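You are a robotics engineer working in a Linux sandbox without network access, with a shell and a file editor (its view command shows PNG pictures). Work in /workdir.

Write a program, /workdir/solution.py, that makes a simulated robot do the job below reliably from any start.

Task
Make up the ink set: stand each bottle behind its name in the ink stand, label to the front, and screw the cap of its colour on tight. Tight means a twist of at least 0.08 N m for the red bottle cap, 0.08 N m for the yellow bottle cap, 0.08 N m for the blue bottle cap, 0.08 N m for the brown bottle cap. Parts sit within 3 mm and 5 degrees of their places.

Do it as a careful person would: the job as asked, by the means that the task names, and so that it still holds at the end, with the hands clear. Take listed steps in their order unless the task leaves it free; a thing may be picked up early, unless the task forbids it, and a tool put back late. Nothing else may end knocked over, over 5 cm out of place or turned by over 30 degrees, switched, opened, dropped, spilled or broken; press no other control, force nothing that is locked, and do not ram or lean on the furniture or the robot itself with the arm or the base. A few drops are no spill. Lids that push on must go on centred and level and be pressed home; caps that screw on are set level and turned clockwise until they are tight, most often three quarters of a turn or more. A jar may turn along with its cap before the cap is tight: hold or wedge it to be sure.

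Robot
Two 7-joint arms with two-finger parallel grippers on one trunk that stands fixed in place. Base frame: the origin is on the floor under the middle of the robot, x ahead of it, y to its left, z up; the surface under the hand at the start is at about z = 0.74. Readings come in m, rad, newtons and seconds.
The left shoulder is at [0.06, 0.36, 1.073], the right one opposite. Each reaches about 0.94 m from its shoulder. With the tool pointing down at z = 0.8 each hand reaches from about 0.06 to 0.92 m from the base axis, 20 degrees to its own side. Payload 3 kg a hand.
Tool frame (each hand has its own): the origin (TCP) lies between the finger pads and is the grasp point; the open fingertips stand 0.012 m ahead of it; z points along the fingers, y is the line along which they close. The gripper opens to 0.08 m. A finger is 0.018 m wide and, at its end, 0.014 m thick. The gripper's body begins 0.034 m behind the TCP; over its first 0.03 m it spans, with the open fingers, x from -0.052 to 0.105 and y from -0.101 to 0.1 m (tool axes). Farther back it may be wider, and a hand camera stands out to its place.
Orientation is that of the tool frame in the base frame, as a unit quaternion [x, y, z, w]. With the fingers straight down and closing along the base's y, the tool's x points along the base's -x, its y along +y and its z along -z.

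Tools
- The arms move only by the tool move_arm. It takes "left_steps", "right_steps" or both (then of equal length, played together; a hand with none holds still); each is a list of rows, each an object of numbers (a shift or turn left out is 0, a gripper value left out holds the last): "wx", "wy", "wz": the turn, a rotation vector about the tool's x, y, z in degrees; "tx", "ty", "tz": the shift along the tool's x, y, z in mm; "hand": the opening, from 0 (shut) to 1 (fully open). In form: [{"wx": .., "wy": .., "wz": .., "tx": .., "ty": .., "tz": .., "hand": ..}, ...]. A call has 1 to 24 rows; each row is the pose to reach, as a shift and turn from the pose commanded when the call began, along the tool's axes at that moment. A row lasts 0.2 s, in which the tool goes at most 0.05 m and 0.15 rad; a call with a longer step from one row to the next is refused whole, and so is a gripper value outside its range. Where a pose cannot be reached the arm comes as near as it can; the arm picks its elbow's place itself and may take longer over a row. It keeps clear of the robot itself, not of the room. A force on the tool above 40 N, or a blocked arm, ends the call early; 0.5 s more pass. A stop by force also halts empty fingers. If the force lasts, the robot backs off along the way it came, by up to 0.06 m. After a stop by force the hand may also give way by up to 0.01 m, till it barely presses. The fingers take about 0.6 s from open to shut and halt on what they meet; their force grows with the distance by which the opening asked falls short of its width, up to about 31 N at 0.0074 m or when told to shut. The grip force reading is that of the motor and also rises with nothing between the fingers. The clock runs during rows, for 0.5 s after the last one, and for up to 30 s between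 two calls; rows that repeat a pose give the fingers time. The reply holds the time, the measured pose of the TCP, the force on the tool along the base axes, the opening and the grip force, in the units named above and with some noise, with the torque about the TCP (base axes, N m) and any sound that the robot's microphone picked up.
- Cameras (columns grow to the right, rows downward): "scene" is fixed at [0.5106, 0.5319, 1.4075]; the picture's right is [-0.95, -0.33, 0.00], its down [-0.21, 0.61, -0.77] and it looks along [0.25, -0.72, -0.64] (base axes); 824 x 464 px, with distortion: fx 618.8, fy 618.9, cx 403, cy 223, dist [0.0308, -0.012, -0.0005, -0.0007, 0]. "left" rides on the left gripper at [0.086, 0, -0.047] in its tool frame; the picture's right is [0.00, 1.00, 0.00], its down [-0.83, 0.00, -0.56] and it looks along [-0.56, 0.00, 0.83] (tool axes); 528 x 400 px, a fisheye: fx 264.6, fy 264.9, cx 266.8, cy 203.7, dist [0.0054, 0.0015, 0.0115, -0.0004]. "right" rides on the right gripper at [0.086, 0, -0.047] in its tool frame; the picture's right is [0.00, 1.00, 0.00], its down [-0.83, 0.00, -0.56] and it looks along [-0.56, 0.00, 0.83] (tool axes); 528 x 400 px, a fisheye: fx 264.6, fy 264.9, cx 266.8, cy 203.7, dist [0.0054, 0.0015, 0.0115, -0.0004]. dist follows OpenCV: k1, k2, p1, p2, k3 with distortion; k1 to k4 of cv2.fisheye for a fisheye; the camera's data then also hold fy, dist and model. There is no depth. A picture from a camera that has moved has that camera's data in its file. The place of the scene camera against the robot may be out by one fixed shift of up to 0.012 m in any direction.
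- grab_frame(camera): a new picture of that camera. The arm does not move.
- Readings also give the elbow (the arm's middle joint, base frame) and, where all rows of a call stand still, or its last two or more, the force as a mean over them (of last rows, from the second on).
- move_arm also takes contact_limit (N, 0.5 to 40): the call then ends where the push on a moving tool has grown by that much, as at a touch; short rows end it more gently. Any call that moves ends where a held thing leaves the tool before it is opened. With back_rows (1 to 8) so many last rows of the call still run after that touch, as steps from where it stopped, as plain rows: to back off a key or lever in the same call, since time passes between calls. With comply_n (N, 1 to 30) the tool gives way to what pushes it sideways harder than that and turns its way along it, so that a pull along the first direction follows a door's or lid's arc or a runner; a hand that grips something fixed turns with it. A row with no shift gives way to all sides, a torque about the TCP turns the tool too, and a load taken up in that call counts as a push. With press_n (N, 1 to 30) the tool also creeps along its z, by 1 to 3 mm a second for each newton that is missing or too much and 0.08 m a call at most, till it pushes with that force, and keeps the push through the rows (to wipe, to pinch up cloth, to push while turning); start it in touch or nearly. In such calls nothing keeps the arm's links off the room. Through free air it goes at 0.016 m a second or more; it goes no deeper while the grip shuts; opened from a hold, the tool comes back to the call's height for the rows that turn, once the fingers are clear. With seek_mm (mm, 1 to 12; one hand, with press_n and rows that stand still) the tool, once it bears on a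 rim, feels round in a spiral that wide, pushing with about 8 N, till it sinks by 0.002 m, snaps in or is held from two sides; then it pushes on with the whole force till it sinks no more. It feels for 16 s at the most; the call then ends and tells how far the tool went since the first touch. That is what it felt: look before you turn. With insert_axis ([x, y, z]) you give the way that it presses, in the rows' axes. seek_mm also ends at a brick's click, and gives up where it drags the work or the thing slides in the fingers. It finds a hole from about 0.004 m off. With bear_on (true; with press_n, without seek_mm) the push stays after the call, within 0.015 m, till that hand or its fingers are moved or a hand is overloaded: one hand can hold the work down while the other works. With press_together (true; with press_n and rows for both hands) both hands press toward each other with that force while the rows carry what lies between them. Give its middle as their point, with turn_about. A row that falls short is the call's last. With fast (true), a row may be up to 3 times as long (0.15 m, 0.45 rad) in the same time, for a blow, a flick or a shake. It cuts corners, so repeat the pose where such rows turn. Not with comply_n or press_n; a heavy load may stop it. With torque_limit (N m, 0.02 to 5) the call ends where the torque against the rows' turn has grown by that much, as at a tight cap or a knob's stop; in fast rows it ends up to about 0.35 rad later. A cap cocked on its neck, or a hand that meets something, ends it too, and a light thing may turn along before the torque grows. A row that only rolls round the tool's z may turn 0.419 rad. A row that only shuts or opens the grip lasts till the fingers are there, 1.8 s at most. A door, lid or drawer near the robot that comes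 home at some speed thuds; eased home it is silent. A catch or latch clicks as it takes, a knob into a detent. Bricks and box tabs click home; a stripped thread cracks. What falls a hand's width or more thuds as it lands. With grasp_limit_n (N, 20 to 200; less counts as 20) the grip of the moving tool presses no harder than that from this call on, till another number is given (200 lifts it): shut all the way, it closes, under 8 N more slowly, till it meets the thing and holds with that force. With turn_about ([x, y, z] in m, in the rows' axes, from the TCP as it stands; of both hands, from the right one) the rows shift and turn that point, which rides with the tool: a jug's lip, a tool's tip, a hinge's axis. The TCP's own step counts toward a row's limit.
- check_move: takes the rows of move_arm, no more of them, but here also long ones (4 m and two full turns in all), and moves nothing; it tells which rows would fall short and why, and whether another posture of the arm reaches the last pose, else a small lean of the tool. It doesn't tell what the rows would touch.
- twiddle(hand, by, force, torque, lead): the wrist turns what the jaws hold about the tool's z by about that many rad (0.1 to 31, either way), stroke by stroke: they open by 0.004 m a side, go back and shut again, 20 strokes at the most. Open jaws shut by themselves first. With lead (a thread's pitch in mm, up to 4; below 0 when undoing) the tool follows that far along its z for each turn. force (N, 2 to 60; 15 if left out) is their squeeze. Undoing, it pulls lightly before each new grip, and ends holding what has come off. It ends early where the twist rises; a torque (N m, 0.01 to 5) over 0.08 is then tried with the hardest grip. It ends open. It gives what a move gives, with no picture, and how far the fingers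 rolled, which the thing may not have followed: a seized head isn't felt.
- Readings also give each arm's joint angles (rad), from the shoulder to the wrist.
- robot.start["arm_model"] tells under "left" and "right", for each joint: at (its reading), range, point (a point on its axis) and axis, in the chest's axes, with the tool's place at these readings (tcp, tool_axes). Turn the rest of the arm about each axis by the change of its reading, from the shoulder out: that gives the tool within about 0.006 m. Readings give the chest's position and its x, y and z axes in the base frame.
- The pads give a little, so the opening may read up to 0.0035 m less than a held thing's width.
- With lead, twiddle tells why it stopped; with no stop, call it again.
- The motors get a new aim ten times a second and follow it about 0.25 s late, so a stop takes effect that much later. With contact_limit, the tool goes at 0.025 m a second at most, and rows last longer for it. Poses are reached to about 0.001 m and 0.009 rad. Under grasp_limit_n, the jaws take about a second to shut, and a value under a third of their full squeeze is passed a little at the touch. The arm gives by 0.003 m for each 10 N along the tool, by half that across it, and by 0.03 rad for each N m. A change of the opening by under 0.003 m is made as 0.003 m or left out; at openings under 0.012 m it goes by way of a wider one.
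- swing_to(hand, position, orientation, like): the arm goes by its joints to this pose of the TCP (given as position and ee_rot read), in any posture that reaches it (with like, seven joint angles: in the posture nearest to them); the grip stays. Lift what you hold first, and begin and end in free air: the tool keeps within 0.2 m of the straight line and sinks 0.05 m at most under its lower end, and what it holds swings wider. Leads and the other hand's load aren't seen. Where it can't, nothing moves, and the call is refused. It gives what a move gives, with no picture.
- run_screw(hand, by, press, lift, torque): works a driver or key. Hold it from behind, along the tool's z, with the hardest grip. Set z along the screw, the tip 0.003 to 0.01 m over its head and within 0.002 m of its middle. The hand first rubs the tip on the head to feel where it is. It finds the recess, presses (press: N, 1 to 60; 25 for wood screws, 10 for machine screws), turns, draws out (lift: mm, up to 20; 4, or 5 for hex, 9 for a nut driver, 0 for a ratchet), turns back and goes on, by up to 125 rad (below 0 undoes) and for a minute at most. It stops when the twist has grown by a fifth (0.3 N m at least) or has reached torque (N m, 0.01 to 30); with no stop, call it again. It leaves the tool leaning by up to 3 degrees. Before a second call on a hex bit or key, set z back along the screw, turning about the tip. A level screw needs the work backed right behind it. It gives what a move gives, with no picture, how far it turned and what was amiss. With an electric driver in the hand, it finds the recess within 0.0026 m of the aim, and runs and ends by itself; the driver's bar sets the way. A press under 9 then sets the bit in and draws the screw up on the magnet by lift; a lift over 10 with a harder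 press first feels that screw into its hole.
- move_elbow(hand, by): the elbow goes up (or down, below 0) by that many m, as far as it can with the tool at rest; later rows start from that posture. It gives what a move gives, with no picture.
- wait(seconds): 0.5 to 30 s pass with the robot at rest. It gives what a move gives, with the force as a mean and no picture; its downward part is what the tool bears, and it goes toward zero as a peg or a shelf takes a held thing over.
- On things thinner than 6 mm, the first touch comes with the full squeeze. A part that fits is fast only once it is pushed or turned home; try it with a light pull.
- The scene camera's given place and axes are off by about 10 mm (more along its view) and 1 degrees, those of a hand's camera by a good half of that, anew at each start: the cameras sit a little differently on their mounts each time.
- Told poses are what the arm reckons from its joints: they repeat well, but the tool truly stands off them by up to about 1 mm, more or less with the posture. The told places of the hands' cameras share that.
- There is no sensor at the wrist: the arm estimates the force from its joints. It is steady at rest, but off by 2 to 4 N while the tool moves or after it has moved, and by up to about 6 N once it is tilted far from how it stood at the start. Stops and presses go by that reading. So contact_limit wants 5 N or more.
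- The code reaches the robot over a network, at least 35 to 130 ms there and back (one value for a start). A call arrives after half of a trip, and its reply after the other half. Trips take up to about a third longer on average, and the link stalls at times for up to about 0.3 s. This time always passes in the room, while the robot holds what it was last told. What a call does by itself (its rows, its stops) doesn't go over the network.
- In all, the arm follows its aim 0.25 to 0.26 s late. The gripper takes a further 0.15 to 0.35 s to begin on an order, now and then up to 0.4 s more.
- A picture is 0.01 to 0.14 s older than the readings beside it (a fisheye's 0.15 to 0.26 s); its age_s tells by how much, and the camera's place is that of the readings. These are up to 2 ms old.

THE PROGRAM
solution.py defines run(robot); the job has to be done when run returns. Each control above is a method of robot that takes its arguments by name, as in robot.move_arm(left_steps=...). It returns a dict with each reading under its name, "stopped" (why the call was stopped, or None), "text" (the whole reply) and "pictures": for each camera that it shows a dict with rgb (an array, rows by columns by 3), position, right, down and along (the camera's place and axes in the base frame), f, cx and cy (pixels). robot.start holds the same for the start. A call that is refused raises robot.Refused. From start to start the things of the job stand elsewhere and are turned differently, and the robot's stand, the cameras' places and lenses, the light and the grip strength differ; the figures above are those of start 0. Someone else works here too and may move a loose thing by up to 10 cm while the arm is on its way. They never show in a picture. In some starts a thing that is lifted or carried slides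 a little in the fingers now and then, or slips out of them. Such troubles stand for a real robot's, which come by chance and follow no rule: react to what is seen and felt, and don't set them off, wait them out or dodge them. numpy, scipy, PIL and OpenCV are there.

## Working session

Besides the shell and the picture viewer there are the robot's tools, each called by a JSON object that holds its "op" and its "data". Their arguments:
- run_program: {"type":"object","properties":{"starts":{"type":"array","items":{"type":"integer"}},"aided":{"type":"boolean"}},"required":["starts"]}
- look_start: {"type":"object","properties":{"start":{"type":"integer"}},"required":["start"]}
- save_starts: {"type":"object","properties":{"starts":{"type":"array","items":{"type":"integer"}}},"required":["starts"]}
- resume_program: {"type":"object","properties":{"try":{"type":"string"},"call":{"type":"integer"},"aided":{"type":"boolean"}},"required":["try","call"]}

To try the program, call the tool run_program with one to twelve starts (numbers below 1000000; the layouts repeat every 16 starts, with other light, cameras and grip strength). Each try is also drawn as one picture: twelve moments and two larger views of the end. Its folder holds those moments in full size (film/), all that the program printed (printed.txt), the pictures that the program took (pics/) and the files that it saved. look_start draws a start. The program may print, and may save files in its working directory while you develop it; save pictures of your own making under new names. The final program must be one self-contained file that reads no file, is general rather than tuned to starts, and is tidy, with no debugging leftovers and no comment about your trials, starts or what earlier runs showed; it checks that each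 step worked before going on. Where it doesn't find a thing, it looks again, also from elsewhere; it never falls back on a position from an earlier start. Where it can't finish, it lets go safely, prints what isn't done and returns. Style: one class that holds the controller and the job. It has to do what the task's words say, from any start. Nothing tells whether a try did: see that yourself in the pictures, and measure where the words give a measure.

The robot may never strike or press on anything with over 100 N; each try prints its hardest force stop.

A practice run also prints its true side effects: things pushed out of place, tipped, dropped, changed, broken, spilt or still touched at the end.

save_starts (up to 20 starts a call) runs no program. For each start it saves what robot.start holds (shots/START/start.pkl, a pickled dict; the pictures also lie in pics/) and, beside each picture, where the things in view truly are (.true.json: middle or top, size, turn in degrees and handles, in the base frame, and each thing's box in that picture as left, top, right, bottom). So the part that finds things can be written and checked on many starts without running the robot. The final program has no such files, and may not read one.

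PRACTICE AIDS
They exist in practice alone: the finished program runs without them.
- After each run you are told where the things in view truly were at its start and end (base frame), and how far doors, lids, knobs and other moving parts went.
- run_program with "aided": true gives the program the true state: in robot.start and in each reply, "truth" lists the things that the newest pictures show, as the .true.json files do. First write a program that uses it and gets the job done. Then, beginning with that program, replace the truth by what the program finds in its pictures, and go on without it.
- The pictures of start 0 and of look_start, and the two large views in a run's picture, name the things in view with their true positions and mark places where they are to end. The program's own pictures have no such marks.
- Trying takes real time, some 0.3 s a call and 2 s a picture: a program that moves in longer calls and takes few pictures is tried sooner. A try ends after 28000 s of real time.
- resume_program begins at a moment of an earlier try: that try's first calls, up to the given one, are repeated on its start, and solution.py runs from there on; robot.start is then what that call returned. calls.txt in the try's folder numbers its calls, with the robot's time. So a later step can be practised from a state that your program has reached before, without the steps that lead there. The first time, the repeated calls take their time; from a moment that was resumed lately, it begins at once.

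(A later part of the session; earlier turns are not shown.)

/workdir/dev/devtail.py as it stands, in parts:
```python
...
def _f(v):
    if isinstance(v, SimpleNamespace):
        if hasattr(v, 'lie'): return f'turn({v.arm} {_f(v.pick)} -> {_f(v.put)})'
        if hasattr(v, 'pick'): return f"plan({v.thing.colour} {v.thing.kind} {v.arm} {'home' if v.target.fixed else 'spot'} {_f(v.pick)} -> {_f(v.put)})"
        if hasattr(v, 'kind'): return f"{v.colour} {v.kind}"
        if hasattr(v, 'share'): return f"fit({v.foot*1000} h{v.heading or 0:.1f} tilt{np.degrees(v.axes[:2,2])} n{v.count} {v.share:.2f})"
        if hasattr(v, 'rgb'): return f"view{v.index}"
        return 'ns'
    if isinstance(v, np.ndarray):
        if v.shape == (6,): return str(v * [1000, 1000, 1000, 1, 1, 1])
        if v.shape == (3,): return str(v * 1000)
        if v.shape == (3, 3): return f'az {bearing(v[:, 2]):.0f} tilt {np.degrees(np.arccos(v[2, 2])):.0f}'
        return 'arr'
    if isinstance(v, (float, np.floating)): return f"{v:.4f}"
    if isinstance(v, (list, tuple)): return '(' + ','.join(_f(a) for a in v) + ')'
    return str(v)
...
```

```bash
cd /workdir && sed -i "s/if hasattr(v, 'lie'): return/if hasattr(v, 'lie') and hasattr(v, 'arm'): return/" dev/devtail.py && cat src/a_head.py
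```

```text
"""Make up the ink set: stand four bottles in their pockets and screw their caps on.

Lengths are in metres and angles in degrees. A hand pose is the array
[x, y, z, azimuth, lean, roll]: the fingers point down, are leant outward by `lean`
toward `azimuth`, and `roll` (0 or 180) puts the camera behind or ahead of them.
A box is an array of four rows: its middle and its three half axes.
"""
from contextlib import suppress
from itertools import permutations, product
from types import SimpleNamespace

import cv2
import numpy as np
from scipy.ndimage import gaussian_filter, maximum_filter
from scipy.spatial.transform import Rotation

ARMS = {"left": 1, "right": -1}
SHOULDERS = {arm: np.array([0.06, 0.36 * side, 1.073]) for arm, side in ARMS.items()}
REST_JOINTS = [-0.29, -0.25, 0, 2.4, 0, 1, -0.29]
COLOURS = ("red", "yellow", "blue", "brown")

BENCH = 0.740
STAND_TOP = BENCH + 0.028
POCKET_FLOOR = BENCH + 0.008
POCKET_WIDTH = 0.037
POCKET_PITCH = 0.052
BOTTLE_HEIGHT = 0.070
SHOULDER_HEIGHT = 0.056
NECK_RADIUS = 0.011
CAP_RADIUS = 0.014
CAP_HEIGHT = 0.016
CAP_BEVEL = 0.0006
CAP_RESTING = POCKET_FLOOR + 0.063
CAP_HOME = POCKET_FLOOR + 0.057
THREAD_PITCH = 0.003

# A spread tells how freely a fit may shift a thing (ahead, across, up) and turn it (about these).
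ON_BENCH = (0.001, 0.003, 0.0005, 0, 0, 4)
AT_HOME = (0.0007, 0.0007, 0.0015, 0, 0, 2)
# Per kind of thing: the height of the fingertips over its foot when it is gripped, the opening
# for coming and going, the opening that is read while it is held, its spread in the fingers,
# and the least tilt in them that a picture tells for sure.
GRIPS = {
    "bottle": SimpleNamespace(tips=0.0565, opening=0.042, width=0.019,
                              spread=(0.002, 0.0007, 0.002, 0, 0, 4), tilt=3),
    "cap": SimpleNamespace(tips=0.002, opening=0.046, width=0.027,
                           spread=(0.0008, 0.0007, 0.0012, 0, 0, 0), tilt=7),
}
# Radius, foot and top of what is round on them: a bottle's white stopper, a cap as a whole.
CYLINDERS = {"bottle": (0.00735, SHOULDER_HEIGHT, BOTTLE_HEIGHT),
             "cap": (0.01385, 0.0004, CAP_HEIGHT)}
# A load counts as seated when it comes to rest no farther than this above its place.
SEATED = 0.0035
STROKE_OPENING = 0.037
# A toppled bottle is laid straight by its sides or its ends and stood up by its neck. For each
# grip: its distance from the foot, its opening, and the angle between jaws and bottle.
BY_BODY = ((0.042, 0.05, 90), (0.034, 0.05, 90), (0.05, 0.05, 90), (0.035, 0.08, 0))
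BY_NECK = (0.073, 0.05, 90)
CLEARANCE = 0.0025
LEANS = (0, 8, 15, 21, 27, 33, 39, 44)
TOUCH = 7
# The twist in N m that a cap has to bear to count as tight, with a margin over the 0.08 asked.
TIGHT = 0.11
TRIES = 8
# How far a load may sink in the fingers, and how high it is carried over the bench.
SAG, LIFT = 0.014, 0.017
# Offsets ahead of the hand and across it for one try after another at a pocket or neck.
NUDGES = 0.0013 * np.array([(0, 0, 0), (0, 0, 0), (1, 0, 0), (-1, 0, 0), (0, 1, 0), (0, -1, 0),
                            (2, 0, 0), (-2, 0, 0)])
# Small turns and shifts that ease a bottle past the rim of its pocket.
EASING = np.array([(x, y, -0.002, turn, 0, 0) for x, y, turn in (
    (0, 0, 2.5), (0, 0, -2.5), (0.001, 0, 0), (0, 0.001, 0), (-0.001, 0, 0), (0, -0.001, 0),
    (0, 0, 0))])

# A tone is a colour against the grey of the bench, in logarithms:
# its brightness, red less green, and green less blue.
TONES = {
    "bottle": {"red": (-0.8, 0.65, 0.13), "yellow": (-0.5, 0.18, 0.88),
               "blue": (-0.8, -0.13, -0.23), "brown": (-1.0, 0.16, 0.21)},
    "cap": {"red": (-0.45, 0.95, 0.08), "yellow": (0.0, 0.2, 1.25),
            "blue": (-0.37, -0.24, -0.41), "brown": (-0.58, 0.27, 0.19)},
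}


def unit(vectors):
    return vectors / (np.linalg.norm(vectors, axis=-1, keepdims=True) + 1e-12)


def wrap(angle):
    return (angle + 180) % 360 - 180


def bearing(vectors):
    return np.degrees(np.arctan2(vectors[..., 1], vectors[..., 0]))


def raised(pose, height):
    return pose + np.array([0, 0, height, 0, 0, 0])


def orientation(poses):
    angles = poses[..., 3:] * (1, -1, 1) + (0, 180, 0)
    return Rotation.from_euler("ZYZ", angles, degrees=True).as_matrix()


def between(poses, step, turn):
    """Poses along the straight lines through the given ones, the first left out."""
    path = []
    for start, end in zip(poses, poses[1:]):
        change = end - start
        count = int(max(np.linalg.norm(change[:3]) / step, abs(change[3:]).sum() / turn)) + 1
        path.extend(np.linspace(start, end, count + 1)[1:])


def turn_z(angle):
    cos, sin = np.cos(np.radians(angle)), np.sin(np.radians(angle))
    return np.array([[cos, -sin, 0], [sin, cos, 0], [0, 0, 1]])


def tipped(azimuth, tilt):
    """Axes whose z is tilted from upright toward the azimuth, with y level."""
    angles = np.stack(np.broadcast_arrays(azimuth, tilt), -1)
    return Rotation.from_euler("ZY", angles, degrees=True).as_matrix()


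def lattice(xs, ys, zs):
    """All points with these coordinates; a single value makes no axis of the result."""
    return np.stack(np.meshgrid(xs, ys, zs, indexing="ij"), -1).squeeze()


def box(low, high):
    low, high = np.array(low), np.array(high)
    return np.vstack([(low + high) / 2, np.diag(high - low) / 2])


def drum(radius, low, high):
    """Four boxes that together make an eight-sided prism round an upright cylinder."""
    side = radius * np.tan(np.pi / 8)
    slab = box((-radius, -side, low), (radius, side, high))
    return np.array([slab @ turn_z(angle) for angle in (0, 45, 90, 135)])


def moved(boxes, place, axes):
    """The boxes carried to a place and turned; several places give several sets."""
    turned = np.asarray(boxes) @ np.swapaxes(axes, -1, -2)[..., None, :, :]
    return turned + place[..., None, None, :] * [[1], [0], [0], [0]]


def separation(sets, others):
    """For each set of boxes, a lower bound of its distance from the other boxes."""
    mine, theirs = np.broadcast_arrays(sets[:, :, None], others)
    apart = theirs[..., 0, :] - mine[..., 0, :]
    halves = np.concatenate([mine[..., 1:, :], theirs[..., 1:, :]], -2)

    def gap(ways, apart, halves):
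        extent = abs(ways @ np.swapaxes(halves, -1, -2)).sum(-1)
        return (abs(ways @ apart[..., None])[..., 0] - extent).max(-1)

    gaps = gap(unit(halves), apart, halves)
    near = gaps < 0.02
    crossed = np.cross(halves[near][:, :3, None], halves[near][:, None, 3:]).reshape(-1, 9, 3)
    gaps[near] = np.maximum(gaps[near], gap(unit(crossed), apart[near], halves[near]))
    return gaps.min((1, 2))


def rectangle(middle, half_a, half_b, inset, step=0.003):
    """Points on a rectangle's sides, each with its tangent and its outward direction."""
    half_a, half_b, sides = np.array(half_a), np.array(half_b), []
    for out, along in ((half_a, half_b), (-half_a, half_b), (half_b, half_a), (-half_b, half_a)):
        length = np.linalg.norm(along)
        for share in np.linspace(-1, 1, 4 + int(length / step)) * (1 - inset / length):
            sides.append([middle + out + share * along, unit(along), unit(out)])
    return np.array(sides)


def line(start, end, outward):
    """Points on the middle part of a line, each with its tangent and the outward direction."""
    points = np.linspace(start, end, 9)[2:-2]
    return np.stack(np.broadcast_arrays(points, unit(points[1] - points[0]), outward), 1)


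def arc(radius, height, angles):
    """Points on a level circle, each with its tangent and its outward direction."""
    out = np.stack([np.cos(angles), np.sin(angles), 0 * angles], -1)
    return np.stack([radius * out + (0, 0, height), np.cross((0, 0, 1), out), out], 1)


def silhouette(kind, eye):
    """The outline of a stopper or a cap as it shows from the eye, with a cap's near top edge."""
    radius, low, high = CYLINDERS[kind]
    toward = np.arctan2(eye[1], eye[0])
    flank = np.arccos(min(radius / (np.hypot(*eye[:2]) + 1e-9), 1))
    sides = arc(radius, 0, toward + np.repeat([flank, -flank], 4))
    sides[:, 0, 2] = np.tile(np.linspace(low + 0.003, high - 0.003, 4), 2)
    sides[:, 1] = (0, 0, 1)
    near = toward + flank * np.linspace(-0.9, 0.9, 14)
    far = toward + np.pi + (np.pi - flank) * np.linspace(-0.9, 0.9, 14)
    rim = far if eye[2] > high else near
    if kind == "cap":
        top = arc(radius - CAP_BEVEL, high, np.append(rim, near))
    else:
        top = arc(radius, high, rim)
    if eye[2] <= high:
        top[:, 2] = (0, 0, 1)
    return np.vstack([sides, arc(radius, low, near), top])


def placed(edges, place, axes):
    result = edges @ axes.T
    result[:, 0] += place
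    return result


STAND_EDGES = np.vstack(
    [rectangle((0, 0, 0), (0.0298, 0, 0), (0, 0.111, 0), 0.0015)]
    + [rectangle((0, slot * POCKET_PITCH, 0), (POCKET_WIDTH / 2, 0, 0),
                 (0, POCKET_WIDTH / 2, 0), 0.003) * [[1], [1], [-1]]
       for slot in (1.5, 0.5, -0.5, -1.5)])
LABEL_EDGES = rectangle((-0.018, 0, 0.0373), (0, 0.01412, 0), (0, 0, 0.00785), 0.0015, 0.0015)
# The outline of the dark pad on a shut finger, in the tool's frame.
PAD_EDGES = np.vstack([
    line((-0.0074, 0.00764, -0.00634), (0.0102, 0.00874, -0.00492), (0, -0.5, 1)),
    line((0.0102, 0.00874, -0.00492), (0.00715, 0.00985, 0.01074), (0, -1, 0)),
    line((0.00715, 0.00985, 0.01074), (0.0061, 0.001, 0.01136), (0, 0, -1)),
    line((-0.0074, 0.00764, -0.00634), (-0.0109, 0.0009, -0.0046), (1, 0, 1))])


class InkSetJob:
    """The controller of both arms and the job itself."""

    def __init__(self, robot):
        self.robot = robot
        self.state = robot.start
        self.aim = {arm: self.tool(arm) for arm in ARMS}
        self.pose = {arm: np.array([*place, bearing(-axes[:, 0]), 0, 0])
                     for arm, (place, axes) in self.aim.items()}
        self.mount = {arm: np.zeros(6) for arm in ARMS}
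        self.grey = {}
        self.stand = None
        self.leaflet = None
        self.slots = {}
        self.things = {
            (kind, colour): SimpleNamespace(
                kind=kind, colour=colour, stage="loose", foot=None, heading=None, seen_from=np.inf,
                fell_at=None, lie=None, tries=0)
            for kind, colour in product(GRIPS, COLOURS)}
        self.held = None

    # ---------------------------------------------------------------- the scene as boxes

    def on_stand(self, points):
        """From the stand's frame (x to its back, y to its left, z from the floor) to the base."""
        return np.asarray(points) @ turn_z(self.stand[3]).T + (*self.stand[:2], 0)

    def off_stand(self, points):
        return (points - np.array([*self.stand[:2], 0])) @ turn_z(self.stand[3])

    def pocket(self, colour, height):
        return self.on_stand((0, self.slots[colour] * POCKET_PITCH, height))

    @staticmethod
    def hand_boxes(opening):
        """Fingers, body and, last of all, the camera, in the tool's frame."""
        half = opening / 2
        finger = np.array([box((-0.009, half, -0.012), (0.009, half + 0.0145, 0.012)),
                           box((-0.009, half + 0.008, -0.017), (0.009, half + 0.02, -0.01)),
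                           box((-0.0105, half + 0.009, -0.036), (0.0105, half + 0.026, -0.016))])
        return np.array([*finger, *finger * (1, -1, 1),
                         box((-0.053, -0.102, -0.13), (0.033, 0.102, -0.034)),
                         box((0.033, -0.025, -0.09), (0.107, 0.025, -0.034))])

    @staticmethod
    def thing_boxes(thing, spare=0.0):
        """A bottle or cap in its own frame, whose origin is the middle of its foot."""
        if thing.kind == "cap":
            return drum(CAP_RADIUS + spare, 0, CAP_HEIGHT + spare)
        half = spare + (0.0255 if thing.heading is None else 0.018)
        return np.array([box((-half, -half, 0), (half, half, SHOULDER_HEIGHT + spare)),
                         *drum(NECK_RADIUS + spare, SHOULDER_HEIGHT, BOTTLE_HEIGHT + spare)])

    def obstacles(self, without=(), spare=0.003):
        """The bench, what is fixed on it, and the bottles and caps whose places are known."""
        fixed = [box((-0.3, -1, 0.6), (0.5, 1, BENCH - 0.002)),
                 box((-0.03, -0.111, BENCH), (0.03, 0.111, STAND_TOP)),
                 box((-0.046, 0.096, BENCH), (0.046, 0.142, POCKET_FLOOR)),
                 box((-0.046, -0.142, BENCH), (0.046, -0.096, POCKET_FLOOR)),
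                 box((-0.005, 0.33, BENCH), (0.06, 0.8, BENCH + 0.085))]
        boxes = [moved(fixed, self.on_stand((0, 0, 0)), turn_z(self.stand[3]))]
        if self.leaflet is not None:
            boxes.append(self.leaflet)
        for thing in self.things.values():
            if thing.stage == "held" or any(thing is other for other in without):
                continue
            if thing.stage == "loose" and thing.lie:
                boxes.append(moved(self.thing_boxes(thing, spare), *thing.lie))
            if thing.foot is None:
                continue
            if thing.stage == "loose":
                boxes.append(moved(self.thing_boxes(thing, spare), thing.foot,
                                   turn_z(thing.heading or 0)))
            else:
                height = CAP_HOME if thing.stage == "tight" else thing.foot[2]
                boxes.append(moved(self.thing_boxes(thing), self.pocket(thing.colour, height),
                                   turn_z(self.stand[3])))
        return np.vstack(boxes)
```

```bash
cd /workdir && cat src/b_see.py
```

```text
    # ---------------------------------------------------------------- pictures

    def look(self, arm):
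        picture = self.robot.grab_frame(camera=arm)["pictures"][arm]
        axes = np.array([picture["right"], picture["down"], picture["along"]]).T
        view = SimpleNamespace(
            arm=arm, rgb=picture["rgb"].astype(np.float32), place=np.array(picture["position"]),
            axes=Rotation.from_matrix(axes).as_matrix(), dist=picture["dist"],
            focal=np.array([picture["f"], picture["fy"]]),
            centre=np.array([picture["cx"], picture["cy"]]),
            hand=moved(self.hand_boxes(self.opening(arm))[:-1], *self.tool(arm)))
        if self.stand is not None:
            self.balance(view)
        return view

    def balance(self, view):
        """Give the view its tones: brightness and two colour differences against the bench."""
        spots = self.on_stand(lattice(np.arange(-0.21, 0.03, 0.01), np.arange(-0.28, 0.25, 0.01),
                                      BENCH)).reshape(-1, 3)
        spots = spots[self.visible(view, spots, self.obstacles())]
        if len(spots) > 30:
            self.grey[view.arm] = np.median(self.sample(view.rgb, self.project(view, spots)), 0)
        smooth = cv2.GaussianBlur(view.rgb, (0, 0), 0.7)
        logs = np.log(smooth / self.grey.get(view.arm, 110) + 0.05)
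        view.tones = np.dstack([logs.mean(-1), -np.diff(logs)]).astype(np.float32)

    def camera(self, view):
        """The camera's place and axes, corrected for the way it sits on its mount."""
        mount = self.mount[view.arm]
        return (view.place + view.axes @ mount[:3],
                view.axes @ Rotation.from_rotvec(mount[3:]).as_matrix())

    def project(self, view, points):
        eye, axes = self.camera(view)
        local = (points - eye) @ axes
        across = np.hypot(local[..., 0], local[..., 1]) + 1e-12
        angle = np.arctan2(across, local[..., 2])
        radius = angle * np.polyval([*view.dist[::-1], 1], np.minimum(angle, 1.3) ** 2)
        return local[..., :2] * (radius / across)[..., None] * view.focal + view.centre

    @staticmethod
    def sample(image, pixels):
        flat = pixels.astype(np.float32).reshape(-1, 2)
        padded = np.pad(flat, ((0, 1024 - len(flat) % 1024), (0, 0))).reshape(-1, 1024, 2)
        values = cv2.remap(image, padded, None, cv2.INTER_LINEAR, borderMode=cv2.BORDER_REPLICATE)
        return values.reshape(-1, 3)[:len(flat)].reshape(*pixels.shape[:-1], 3)

    def tones(self, view, points):
        return self.sample(view.tones, self.project(view, points))

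    def visible(self, view, points, screens=()):
        """Which points are in the picture and hidden by neither the hand nor the screens."""
        pixels = self.project(view, points)
        height, width = view.rgb.shape[:2]
        seen = ((pixels > 4) & (pixels < (width - 5, height - 5))).all(-1)
        seen &= np.linalg.norm((pixels - view.centre) / view.focal, axis=-1) < 1.04
        eye = self.camera(view)[0]
        rays = (points[seen] - eye).T
        free = np.ones(rays.shape[1], bool)
        for middle, *halves in (*view.hand, *screens):
            scale = halves / np.square(halves).sum(-1, keepdims=True)
            start, run = (scale @ (eye - middle))[:, None], scale @ rays + 1e-12
            enter = (-np.sign(run) - start) / run
            leave = ((np.sign(run) - start) / run).min(0)
            free &= (enter.max(0) > np.minimum(leave, 0.995)) | (leave < 0)
        seen[seen] = free
        return seen

    def find_edges(self, view, edges, reach, channel):
        """Search across each model edge for the picture's; gives its pixel, normal and contrast.

        With a channel (weights of red, green and blue) the inside has to be the brighter side.
        Without one any change counts, above all one of hue, and the more so in the shade.
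        """
        points, tangents, outward = np.swapaxes(edges, 0, 1)
        pixels = self.project(view, points)
        along = unit(self.project(view, points + 1e-4 * tangents) - pixels)
        normal = along[:, ::-1] * (1, -1)
        outside = self.project(view, points + 1e-4 * outward) - pixels
        normal *= np.sign((outside * normal).sum(-1, keepdims=True))
        steps = np.arange(-reach - 1.5, reach + 1.51, 0.5)
        lines = pixels[:, None] + steps[:, None] * normal[:, None]
        profile = sum(self.sample(view.rgb, lines + side * along[:, None]) for side in (-1, 0, 1))
        fall = (profile[:, :-4] + profile[:, 1:-3] - profile[:, 3:-1] - profile[:, 4:]) / 9
        if channel is None:
            shade = np.maximum(300 / (profile.mean((1, 2)) + 30), 1)
            fall = np.hypot(fall.mean(-1), 2.5 * fall.std(-1)) * shade[:, None]
        else:
            fall = fall @ channel
        steps, before, here, after = steps[3:-3], fall[:, :-2], fall[:, 1:-1], fall[:, 2:]
        contrast = np.maximum(here, 0) * (here >= before) * (here > after)
        best = np.argmax(contrast * np.exp(-0.5 * (steps / reach) ** 2), 1)
        at = np.arange(len(edges)), best
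        bend = np.minimum(before[at] - 2 * here[at] + after[at], -1e-6)
        offset = steps[best] + np.clip(0.25 * (before[at] - after[at]) / bend, -0.5, 0.5)
        return pixels + offset[:, None] * normal, normal, contrast[at]

    def fit(self, views, model, guess, spread, reaches, channel=None, screens=()):
        """Adjust a model's values, each within about its spread, till its edges meet the pictures'.

        Gives the values and, for each edge point in sight, whether it found its match.
        """
        spread = np.array(spread)
        change = np.zeros(len(spread) + 1)
        for reach in reaches:
            values = guess + change[:-1] * spread
            found = []
            for view in views:
                edges = model(values, view)
                seen = self.visible(view, edges[:, 0], screens)
                found.append((view, seen, *self.find_edges(view, edges[seen], reach, channel)))

            def misses(values):
                return np.concatenate([
                    ((self.project(view, model(values, view)[seen, 0]) - pixels) * normal).sum(-1)
                    for view, seen, pixels, normal, _ in found])

            trust = np.clip((np.concatenate([entry[-1] for entry in found]) - 2) / 6, 0, 1)
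            miss = misses(values)
            # The last unknown is the amount by which blur moves all edges outward.
            slopes = np.stack([(misses(values + nudge) - miss) * 100
                               for nudge in np.diag(spread / 100)] + [0.3 + 0 * miss], 1)
            miss = miss - slopes[:, :-1] @ change[:-1]
            for _ in range(5):
                weights = trust / (1 + ((miss + slopes @ change) / (0.22 * reach)) ** 2) ** 2
                normal_matrix = slopes.T @ (slopes * weights[:, None]) + np.eye(len(change))
                change = -np.linalg.solve(normal_matrix, slopes.T @ (weights * miss))
        matched = (abs(miss + slopes @ change) < 0.5 * reaches[-1]) & (trust > 0.25)
        return guess + change[:-1] * spread, matched

    # ---------------------------------------------------------------- the stand and the leaflet

    def search_stand(self, view):
        """The best match of the stand's top, with its four pockets, in a picture."""
        x, y, _ = lattice(np.arange(-20, 21) * 0.002, np.arange(-60, 61) * 0.002, 0).T
        holes = ((abs(x) < POCKET_WIDTH / 2)
                 & (abs(abs(abs(y) - POCKET_PITCH) - POCKET_PITCH / 2) < POCKET_WIDTH / 2))
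        top = ((abs(x) < 0.03) & (abs(y) < 0.111) & ~holes).T
        template = cv2.GaussianBlur(top.astype(np.float32), (0, 0), 1)
        area = lattice(np.arange(-0.32, 0.32, 0.002), np.arange(-0.5, 0.5, 0.002), STAND_TOP)
        matches = []
        for yaw in range(-24, 25, 4):
            points = area @ turn_z(yaw).T + (0.75, 0, 0)
            rgb = self.sample(view.rgb, self.project(view, points))
            wood = np.minimum(rgb[..., 0], rgb[..., 0] - rgb[..., 2] + 90)
            scores = cv2.matchTemplate(wood, template, cv2.TM_CCOEFF_NORMED)
            row, column = np.unravel_index(scores.argmax(), scores.shape)
            matches.append((scores[row, column], np.append(points[row + 20, column + 60], yaw)))
        return max(matches, key=lambda match: match[0])

    def fit_mount(self, views, pads):
        """Fit how a camera sits on its mount to the stand and to the pads in its pictures.

        The pads ride with the camera. The stand may seem shifted from one view to the next,
        as the arm's own error differs with its posture. Tells whether the fit is sound.
        """
        stands = [SimpleNamespace(**vars(view), shift=10 + 3 * index)
                  for index, view in enumerate(views)]
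        fingers = [SimpleNamespace(**{**vars(view), "hand": (), "shift": None, "edges": edges})
                   for view, edges in zip(views, pads)]

        def model(values, view):
            self.mount[view.arm] = values[4:10]
            if view.shift is None:
                return view.edges
            return placed(STAND_EDGES, values[:3] + values[view.shift:][:3], turn_z(values[3]))

        spread = np.array([0.008, 0.008, 0.0001, 2] + [0.005] * 3 + [0.012] * 3
                          + [0.0007, 0.0007, 0.0003] * len(views))
        values = np.append(self.stand, np.zeros(len(spread) - 4))
        channel = (0.6, 0.3, 0.1)
        rigid = np.append(spread[:10], spread[10:] / 100)
        fits = [self.fit(stands, model, values + np.pad(shift, (0, len(values) - 2)), rigid,
                         (20, 16, 12, 8, 6), channel)
                for shift in ((0, 0), (0.01, 0), (-0.01, 0), (0, 0.01), (0, -0.01))]
        values, _ = max(fits, key=lambda fit: fit[1].sum())
        values, matched = self.fit(stands + fingers * 3, model, values, spread,
                                   (12, 10, 8, 6, 5, 4, 3, 3), channel)
        self.mount[views[0].arm] = values[4:10]
        sound = (matched.sum() > 600 and matched.mean() > 0.7
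                 and matched[-sum(map(len, pads)):].mean() > 0.5)
        if sound:
            self.stand = np.array([*values[:2], STAND_TOP, values[3]])
        return sound

    def refit_stand(self, view):
        """Measure the stand anew from where the hand is, which cancels the arm's own error.

        Gives how much higher than its true height the stand seems from here.
        """
        stand, matched = self.fit(
            [view], lambda values, _: placed(STAND_EDGES, values[:3], turn_z(values[3])),
            self.stand, (0.0012, 0.0012, 0.001, 0.5), (6, 4, 3, 2, 2), (0.7, 0.3, 0),
            self.screens())
        if matched.sum() < 30 or matched.mean() < 0.6:
            return 0
        self.stand = np.array([*stand[:2], STAND_TOP, stand[3]])
        return stand[2] - STAND_TOP

    def screens(self, without=()):
        """What may hide something else, the load of the hand included."""
        boxes = self.obstacles(without, spare=0.001)
        if self.held and not any(self.held.thing is thing for thing in without):
            load = moved(self.thing_boxes(self.held.thing, 0.002), *self.load_frame())
            boxes = np.vstack([boxes, load])
        return boxes

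    def read_tags(self, views):
        """Tell from the coloured name tags which pocket is meant for which ink."""
        slots = (1.5, 0.5, -0.5, -1.5)
        tones = []
        for slot in slots:
            tag = self.on_stand(lattice(-0.024, slot * POCKET_PITCH + np.linspace(-0.01, 0.01, 7),
                                        STAND_TOP))
            tones.append(np.median(np.vstack([self.tones(view, tag[self.visible(view, tag)])
                                              for view in views]), 0))
        order = min(permutations(COLOURS), key=lambda order: sum(
            self.mismatch(tone, "cap", colour) for tone, colour in zip(tones, order)))
        self.slots = dict(zip(order, slots))

    def locate_leaflet(self, views):
        """Find the foot of the white leaflet that leans back behind the stand."""
        area = lattice(np.arange(0, 0.2, 0.003), np.arange(-0.45, 0.45, 0.003), BENCH)
        template = np.zeros((12, 160), np.float32)
        template[:, 10:-10] = -1
        template[6:] = -0.5
        template[6:, 10:-10] = 1
        matches = []
        for yaw in range(-20, 21, 2):
            points = self.on_stand(area @ turn_z(yaw).T)
            white = np.zeros(area.shape[:2], np.float32)
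            for view in views:
                tones = self.tones(view, points)
                plain = np.hypot(tones[..., 1], tones[..., 2]) < 0.2
                white += (np.clip(tones[..., 0] - 0.2, -0.2, 0.2) * plain
                          * self.visible(view, points))
            scores = cv2.matchTemplate(white, template, cv2.TM_CCORR)
            row, column = np.unravel_index(scores.argmax(), scores.shape)
            matches.append((scores[row, column], points[row + 5, column + 80], yaw))
        _, foot, yaw = max(matches, key=lambda match: match[0])
        self.leaflet = moved([box((-0.004, -0.23, 0), (0.03, 0.23, 0.31))], foot,
                             tipped(self.stand[3] + yaw, 25))

    # ---------------------------------------------------------------- bottles and caps

    @staticmethod
    def mismatch(tones, kind, colour):
        """How far tones are from that of an ink or a cap, in units of its usual variation."""
        usual = np.array(TONES[kind][colour])
        variation = (0.25, 0.06, 0.07) + abs(usual) * (0, 0.15, 0.15)
        return np.linalg.norm((tones - usual) / variation, axis=-1)

    def colour_at(self, view, kind, foot, screens):
        """The colour of the ink or the cap that would stand here, or None if it is none."""
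        across = np.linspace(-0.009, 0.009, 6)
        heights = (0.008, 0.042) if kind == "bottle" else (0.002, 0.014)
        inside = foot + lattice(across, across, np.linspace(*heights, 6))
        tones = self.tones(view, inside[self.visible(view, inside, screens)])
        if len(tones) < 120:
            return None
        if kind == "bottle":
            # Glass mirrors the room, so only the deepest tones are the ink's own.
            depth = np.argsort(tones[:, 0] - 0.6 * np.hypot(tones[:, 1], tones[:, 2]))
            tones = tones[depth[:len(tones) // 3]]
        misses = [self.mismatch(tones.mean(0), kind, colour) for colour in COLOURS]
        return COLOURS[np.argmin(misses)] if min(misses) < 3 else None

    def fit_thing(self, views, kind, foot, axes, spread, search, screens, label=False, azimuth=0):
        """Fit a cap, or a bottle's stopper or label, by shifting and turning it about its grip.

        The spread is that of three shifts and three turns in axes turned by the azimuth, and
        `search` is how far off the thing may be.
        """
        frame, pivot = turn_z(azimuth), GRIPS[kind].tips + 0.008
        scale = views[0].focal[0] / np.linalg.norm(foot + pivot * axes[:, 2] - views[0].place)
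        reaches = np.maximum(np.geomspace(search, 0.001, 5) * scale, (3, 3, 2, 2, 2))

        def posed(values):
            turned = Rotation.from_rotvec(frame @ values[3:], degrees=True).as_matrix() @ axes
            return foot + frame @ values[:3] + pivot * (axes - turned)[:, 2], turned

        def model(values, view):
            place, turned = posed(values)
            eye = (self.camera(view)[0] - place) @ turned
            return placed(LABEL_EDGES if label else silhouette(kind, eye), place, turned)

        values, matched = self.fit(views, model, np.zeros(6), np.add(spread, 1e-7), reaches,
                                   (0.3, 0.35, 0.35) if kind == "bottle" else None, screens)
        place, turned = posed(values)
        return SimpleNamespace(foot=place, axes=turned, count=matched.sum(),
                               share=matched.sum() / max(len(matched), 1),
                               heading=bearing(turned[:, 0]) if kind == "bottle" else None)

    def measure(self, view, thing, foot, axes, spread):
        """Measure a thing that the hand is at, starting from a guess; None if it isn't there.

        The hand shades a bottle's stopper, so a bottle is measured by its label. With the label
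        turned away, only the colour of its ink is checked.
        """
        screens = self.screens(without=[thing, self.things["bottle", thing.colour]])
        bottle = thing.kind == "bottle"
        if bottle and unit((foot - self.camera(view)[0])[:2]) @ axes[:2, 0] < 0.6:
            guess = SimpleNamespace(foot=foot, axes=axes, heading=thing.heading, count=0, share=1)
            return guess if self.colour_at(view, "bottle", foot, screens) == thing.colour else None
        fit = self.fit_thing([view], thing.kind, foot, axes, spread, 0.003, screens, bottle,
                             self.pose[view.arm][3])
        return fit if fit.count >= 12 and fit.share >= 0.5 else None

    def measure_best(self, view, thing, feet, axes, spread):
        """The best of the measurements that start from these guesses, or None."""
        fits = [self.measure(view, thing, foot, axes, spread) for foot in feet]
        return max(filter(None, fits), key=lambda fit: fit.count, default=None)

    def measure_near(self, view, thing, foot, axes, spread, rises=0):
        """Measure a thing from a guess and, unless that fits well, from others around it."""
        fit = self.measure(view, thing, foot, axes, spread)
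        if fit and fit.share > 0.65:
            return fit
        shifts = lattice((0, -0.003, 0.003), 0, rises).reshape(-1, 3)
        feet = foot + shifts @ turn_z(self.pose[view.arm][3]).T
        return self.measure_best(view, thing, feet, axes, spread)

    def label_heading(self, view, foot, screens):
        """The heading of a bottle whose label shows (0: the label faces -x), or None."""
        across = np.linspace(-0.012, 0.012, 9)
        paper = lattice(-0.018, across, np.linspace(0.031, 0.043, 5))
        ink = lattice(-0.016, across, np.linspace(0.012, 0.026, 5))
        headings = bearing(foot - self.camera(view)[0]) + np.arange(-60, 61, 3)
        points = np.array([[paper, ink] @ turn_z(heading).T for heading in headings]) + foot
        tones = self.tones(view, points)
        light = np.clip(tones[..., 0] - np.hypot(tones[..., 1], tones[..., 2]) / 2, -0.6, 0.1)
        scores = -np.diff(light.mean((2, 3)))[:, 0]
        scores *= self.visible(view, points, screens).mean((1, 2, 3)) > 0.85
        if scores.max() < 0.3:
            return None
        fit = self.fit_thing([view], "bottle", foot, turn_z(headings[scores.argmax()]),
                             (0.0005, 0.0005, 0, 0, 0, 8), 0.002, screens, label=True)
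        return fit.heading if fit.count > 24 and fit.share > 0.65 else None

    def in_sight(self, view, kind, feet, screens):
        """Whether things at these places would show near enough and steeply enough to judge."""
        top = feet + (0, 0, CYLINDERS[kind][2])
        rays = self.camera(view)[0] - top
        distance = np.linalg.norm(rays, axis=-1)
        rim = top[..., None, :] + lattice((-0.008, 0.008), (-0.008, 0.008), 0).reshape(-1, 3)
        return ((distance < 0.4) & (rays[..., 2] > 0.4 * distance)
                & self.visible(view, rim, screens).all(-1))

    def candidates(self, view, thing, screens):
        """The places on the free bench where a thing may be, the likeliest first."""
        radius, low, high = CYLINDERS[thing.kind]
        feet = self.on_stand(lattice(np.arange(-0.27, 0.15, 0.002), np.arange(-0.42, 0.44, 0.002),
                                     BENCH))
        tones = np.array([self.tones(view, feet + (0, 0, height)) for height in (low, high)])
        if thing.kind == "bottle":
            values = np.clip((tones[..., 0] - [[[0.0]], [[0.2]]]) / 0.25, 0, 1)
            values *= np.hypot(tones[..., 1], tones[..., 2]) < 0.2
        else:
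            usual = np.array(TONES["cap"][thing.colour])[1:]
            along = tones[..., 1:] @ unit(usual)
            aside = abs(tones[..., 1:] @ (unit(usual)[::-1] * (1, -1)))
            values = np.clip(1.5 * (along - aside) / np.linalg.norm(usual), 0, 1)
        radii = np.hypot(*np.mgrid[-12:13, -12:13]) * 0.002
        disc, ring = radii <= radius, abs(radii - radius - 0.004) <= 0.003
        scores = cv2.filter2D(values.min(0), -1, disc / disc.sum() - ring / ring.sum())
        peaks = (scores > 0.2) & (scores == cv2.dilate(scores, np.ones((9, 9))))
        feet = feet[peaks][np.argsort(-scores[peaks])]
        free = (abs(self.off_stand(feet)[:, :2]) > (0.04, 0.148)).any(-1)
        for other in self.things.values():
            if other.foot is not None and other.stage != "held":
                free &= np.linalg.norm(feet - other.foot, axis=1) > 0.024
        return feet[free & self.in_sight(view, thing.kind, feet, screens)][:12]

    def recognise(self, view, thing, foot, screens, share):
        """The exact place of a thing if it stands at about this one, else None."""
        if self.colour_at(view, thing.kind, foot, screens) != thing.colour:
            return None
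        fit = self.fit_thing([view], thing.kind, foot, np.eye(3), (0.003, 0.003, 0, 0, 0, 0),
                             0.004, screens)
        return fit.foot if fit.count >= 14 and fit.share >= share else None

    def note(self, view):
        """Bring the places of the loose things up to date with a picture."""
        eye = self.camera(view)[0]
        loose = [thing for thing in self.things.values() if thing.stage == "loose"]
        for thing in loose:
            if thing.foot is None:
                continue
            screens = self.screens(without=[thing])
            distance = np.linalg.norm(thing.foot - eye)
            if not self.in_sight(view, thing.kind, thing.foot, screens):
                continue
            foot = self.recognise(view, thing, thing.foot, screens, 0.45)
            body = thing.foot + lattice((-0.014, 0.014), (-0.014, 0.014), 0.008)
            if foot is not None:
                self.record(view, thing, foot, screens)
            elif distance < 0.28 and self.visible(view, body, screens).all():
                thing.foot = thing.heading = None
        for thing in loose:
            if thing.foot is not None:
                continue
            screens = self.screens()
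            for candidate in self.candidates(view, thing, screens):
                foot = self.recognise(view, thing, candidate, screens, 0.6)
                if foot is not None:
                    thing.seen_from = np.inf
                    self.record(view, thing, foot, screens)
                    break

    def record(self, view, thing, foot, screens):
        """Take over a sighting unless an earlier one was much nearer."""
        distance = np.linalg.norm(foot - self.camera(view)[0])
        near = distance < max(thing.seen_from, 0.2)
        if near:
            thing.foot, thing.seen_from = foot, distance
        if thing.kind == "bottle" and distance < 0.33 and (near or thing.heading is None):
            heading = self.label_heading(view, foot, screens)
            thing.heading = thing.heading if heading is None else heading

    def find_stoppers(self, views, near, screens):
        """The spots near a place that look most like a white knob from all sides."""
        around = np.arange(-0.13, 0.13, 0.003)
        space = lattice(around, around, np.arange(0.006, 0.105, 0.003)) + (*near[:2], BENCH)
        white = np.zeros(space.shape[:3])
        for view in views:
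            light, *hue = np.moveaxis(self.tones(view, space), -1, 0)
            white += (light > 0.1) & (np.hypot(*hue) < 0.2) & self.visible(view, space, screens)
        knobs = gaussian_filter(white, 1.5) - gaussian_filter(white, 4)
        peaks = knobs == maximum_filter(knobs, 5)
        return space[peaks][np.argsort(-knobs[peaks])[:10]]

    def locate_fallen(self, views, bottle, near):
        """The foot and axes of a fallen bottle, told by its stopper and its ink, or None."""
        screens, finds, neck = self.screens(), [], (SHOULDER_HEIGHT + BOTTLE_HEIGHT) / 2
        body = lattice(*[(-0.013, 0, 0.013)] * 2, np.linspace(0.006, 0.049, 6)).reshape(-1, 3)

        def inkiness(feet, axes):
            points = feet[..., None, :] + body @ np.swapaxes(axes, -1, -2)
            misses = [self.mismatch(self.tones(view, points), "bottle", bottle.colour)
                      for view in views]
            return np.exp(-np.square(misses) / 9).mean((0, -1)) * (points[..., 2].min(-1) > BENCH)

        for stopper in self.find_stoppers(views, near, screens):
            for tilt in range(0, 111, 15):
                axes = tipped(np.arange(0, 360, 5), tilt)
                feet = stopper - neck * axes[..., 2]
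                best = inkiness(feet, axes).argmax()
                fit = self.fit_thing(views, "bottle", feet[best], axes[best],
                                     (0.003, 0.003, 0.003, 8, 8, 8), 0.004, screens)
                finds.append((fit.share ** 2 * inkiness(fit.foot, fit.axes), fit.foot, fit.axes))
        score, foot, axes = max(finds, key=lambda find: find[0])
        # The foot is the heavy end, so it lies no higher than the stopper.
        resting = tipped(bearing(axes[:, 2]), min(np.degrees(np.arccos(axes[2, 2])), 90))
        return (foot + neck * (axes - resting)[:, 2], resting) if score > 0.08 else None
```

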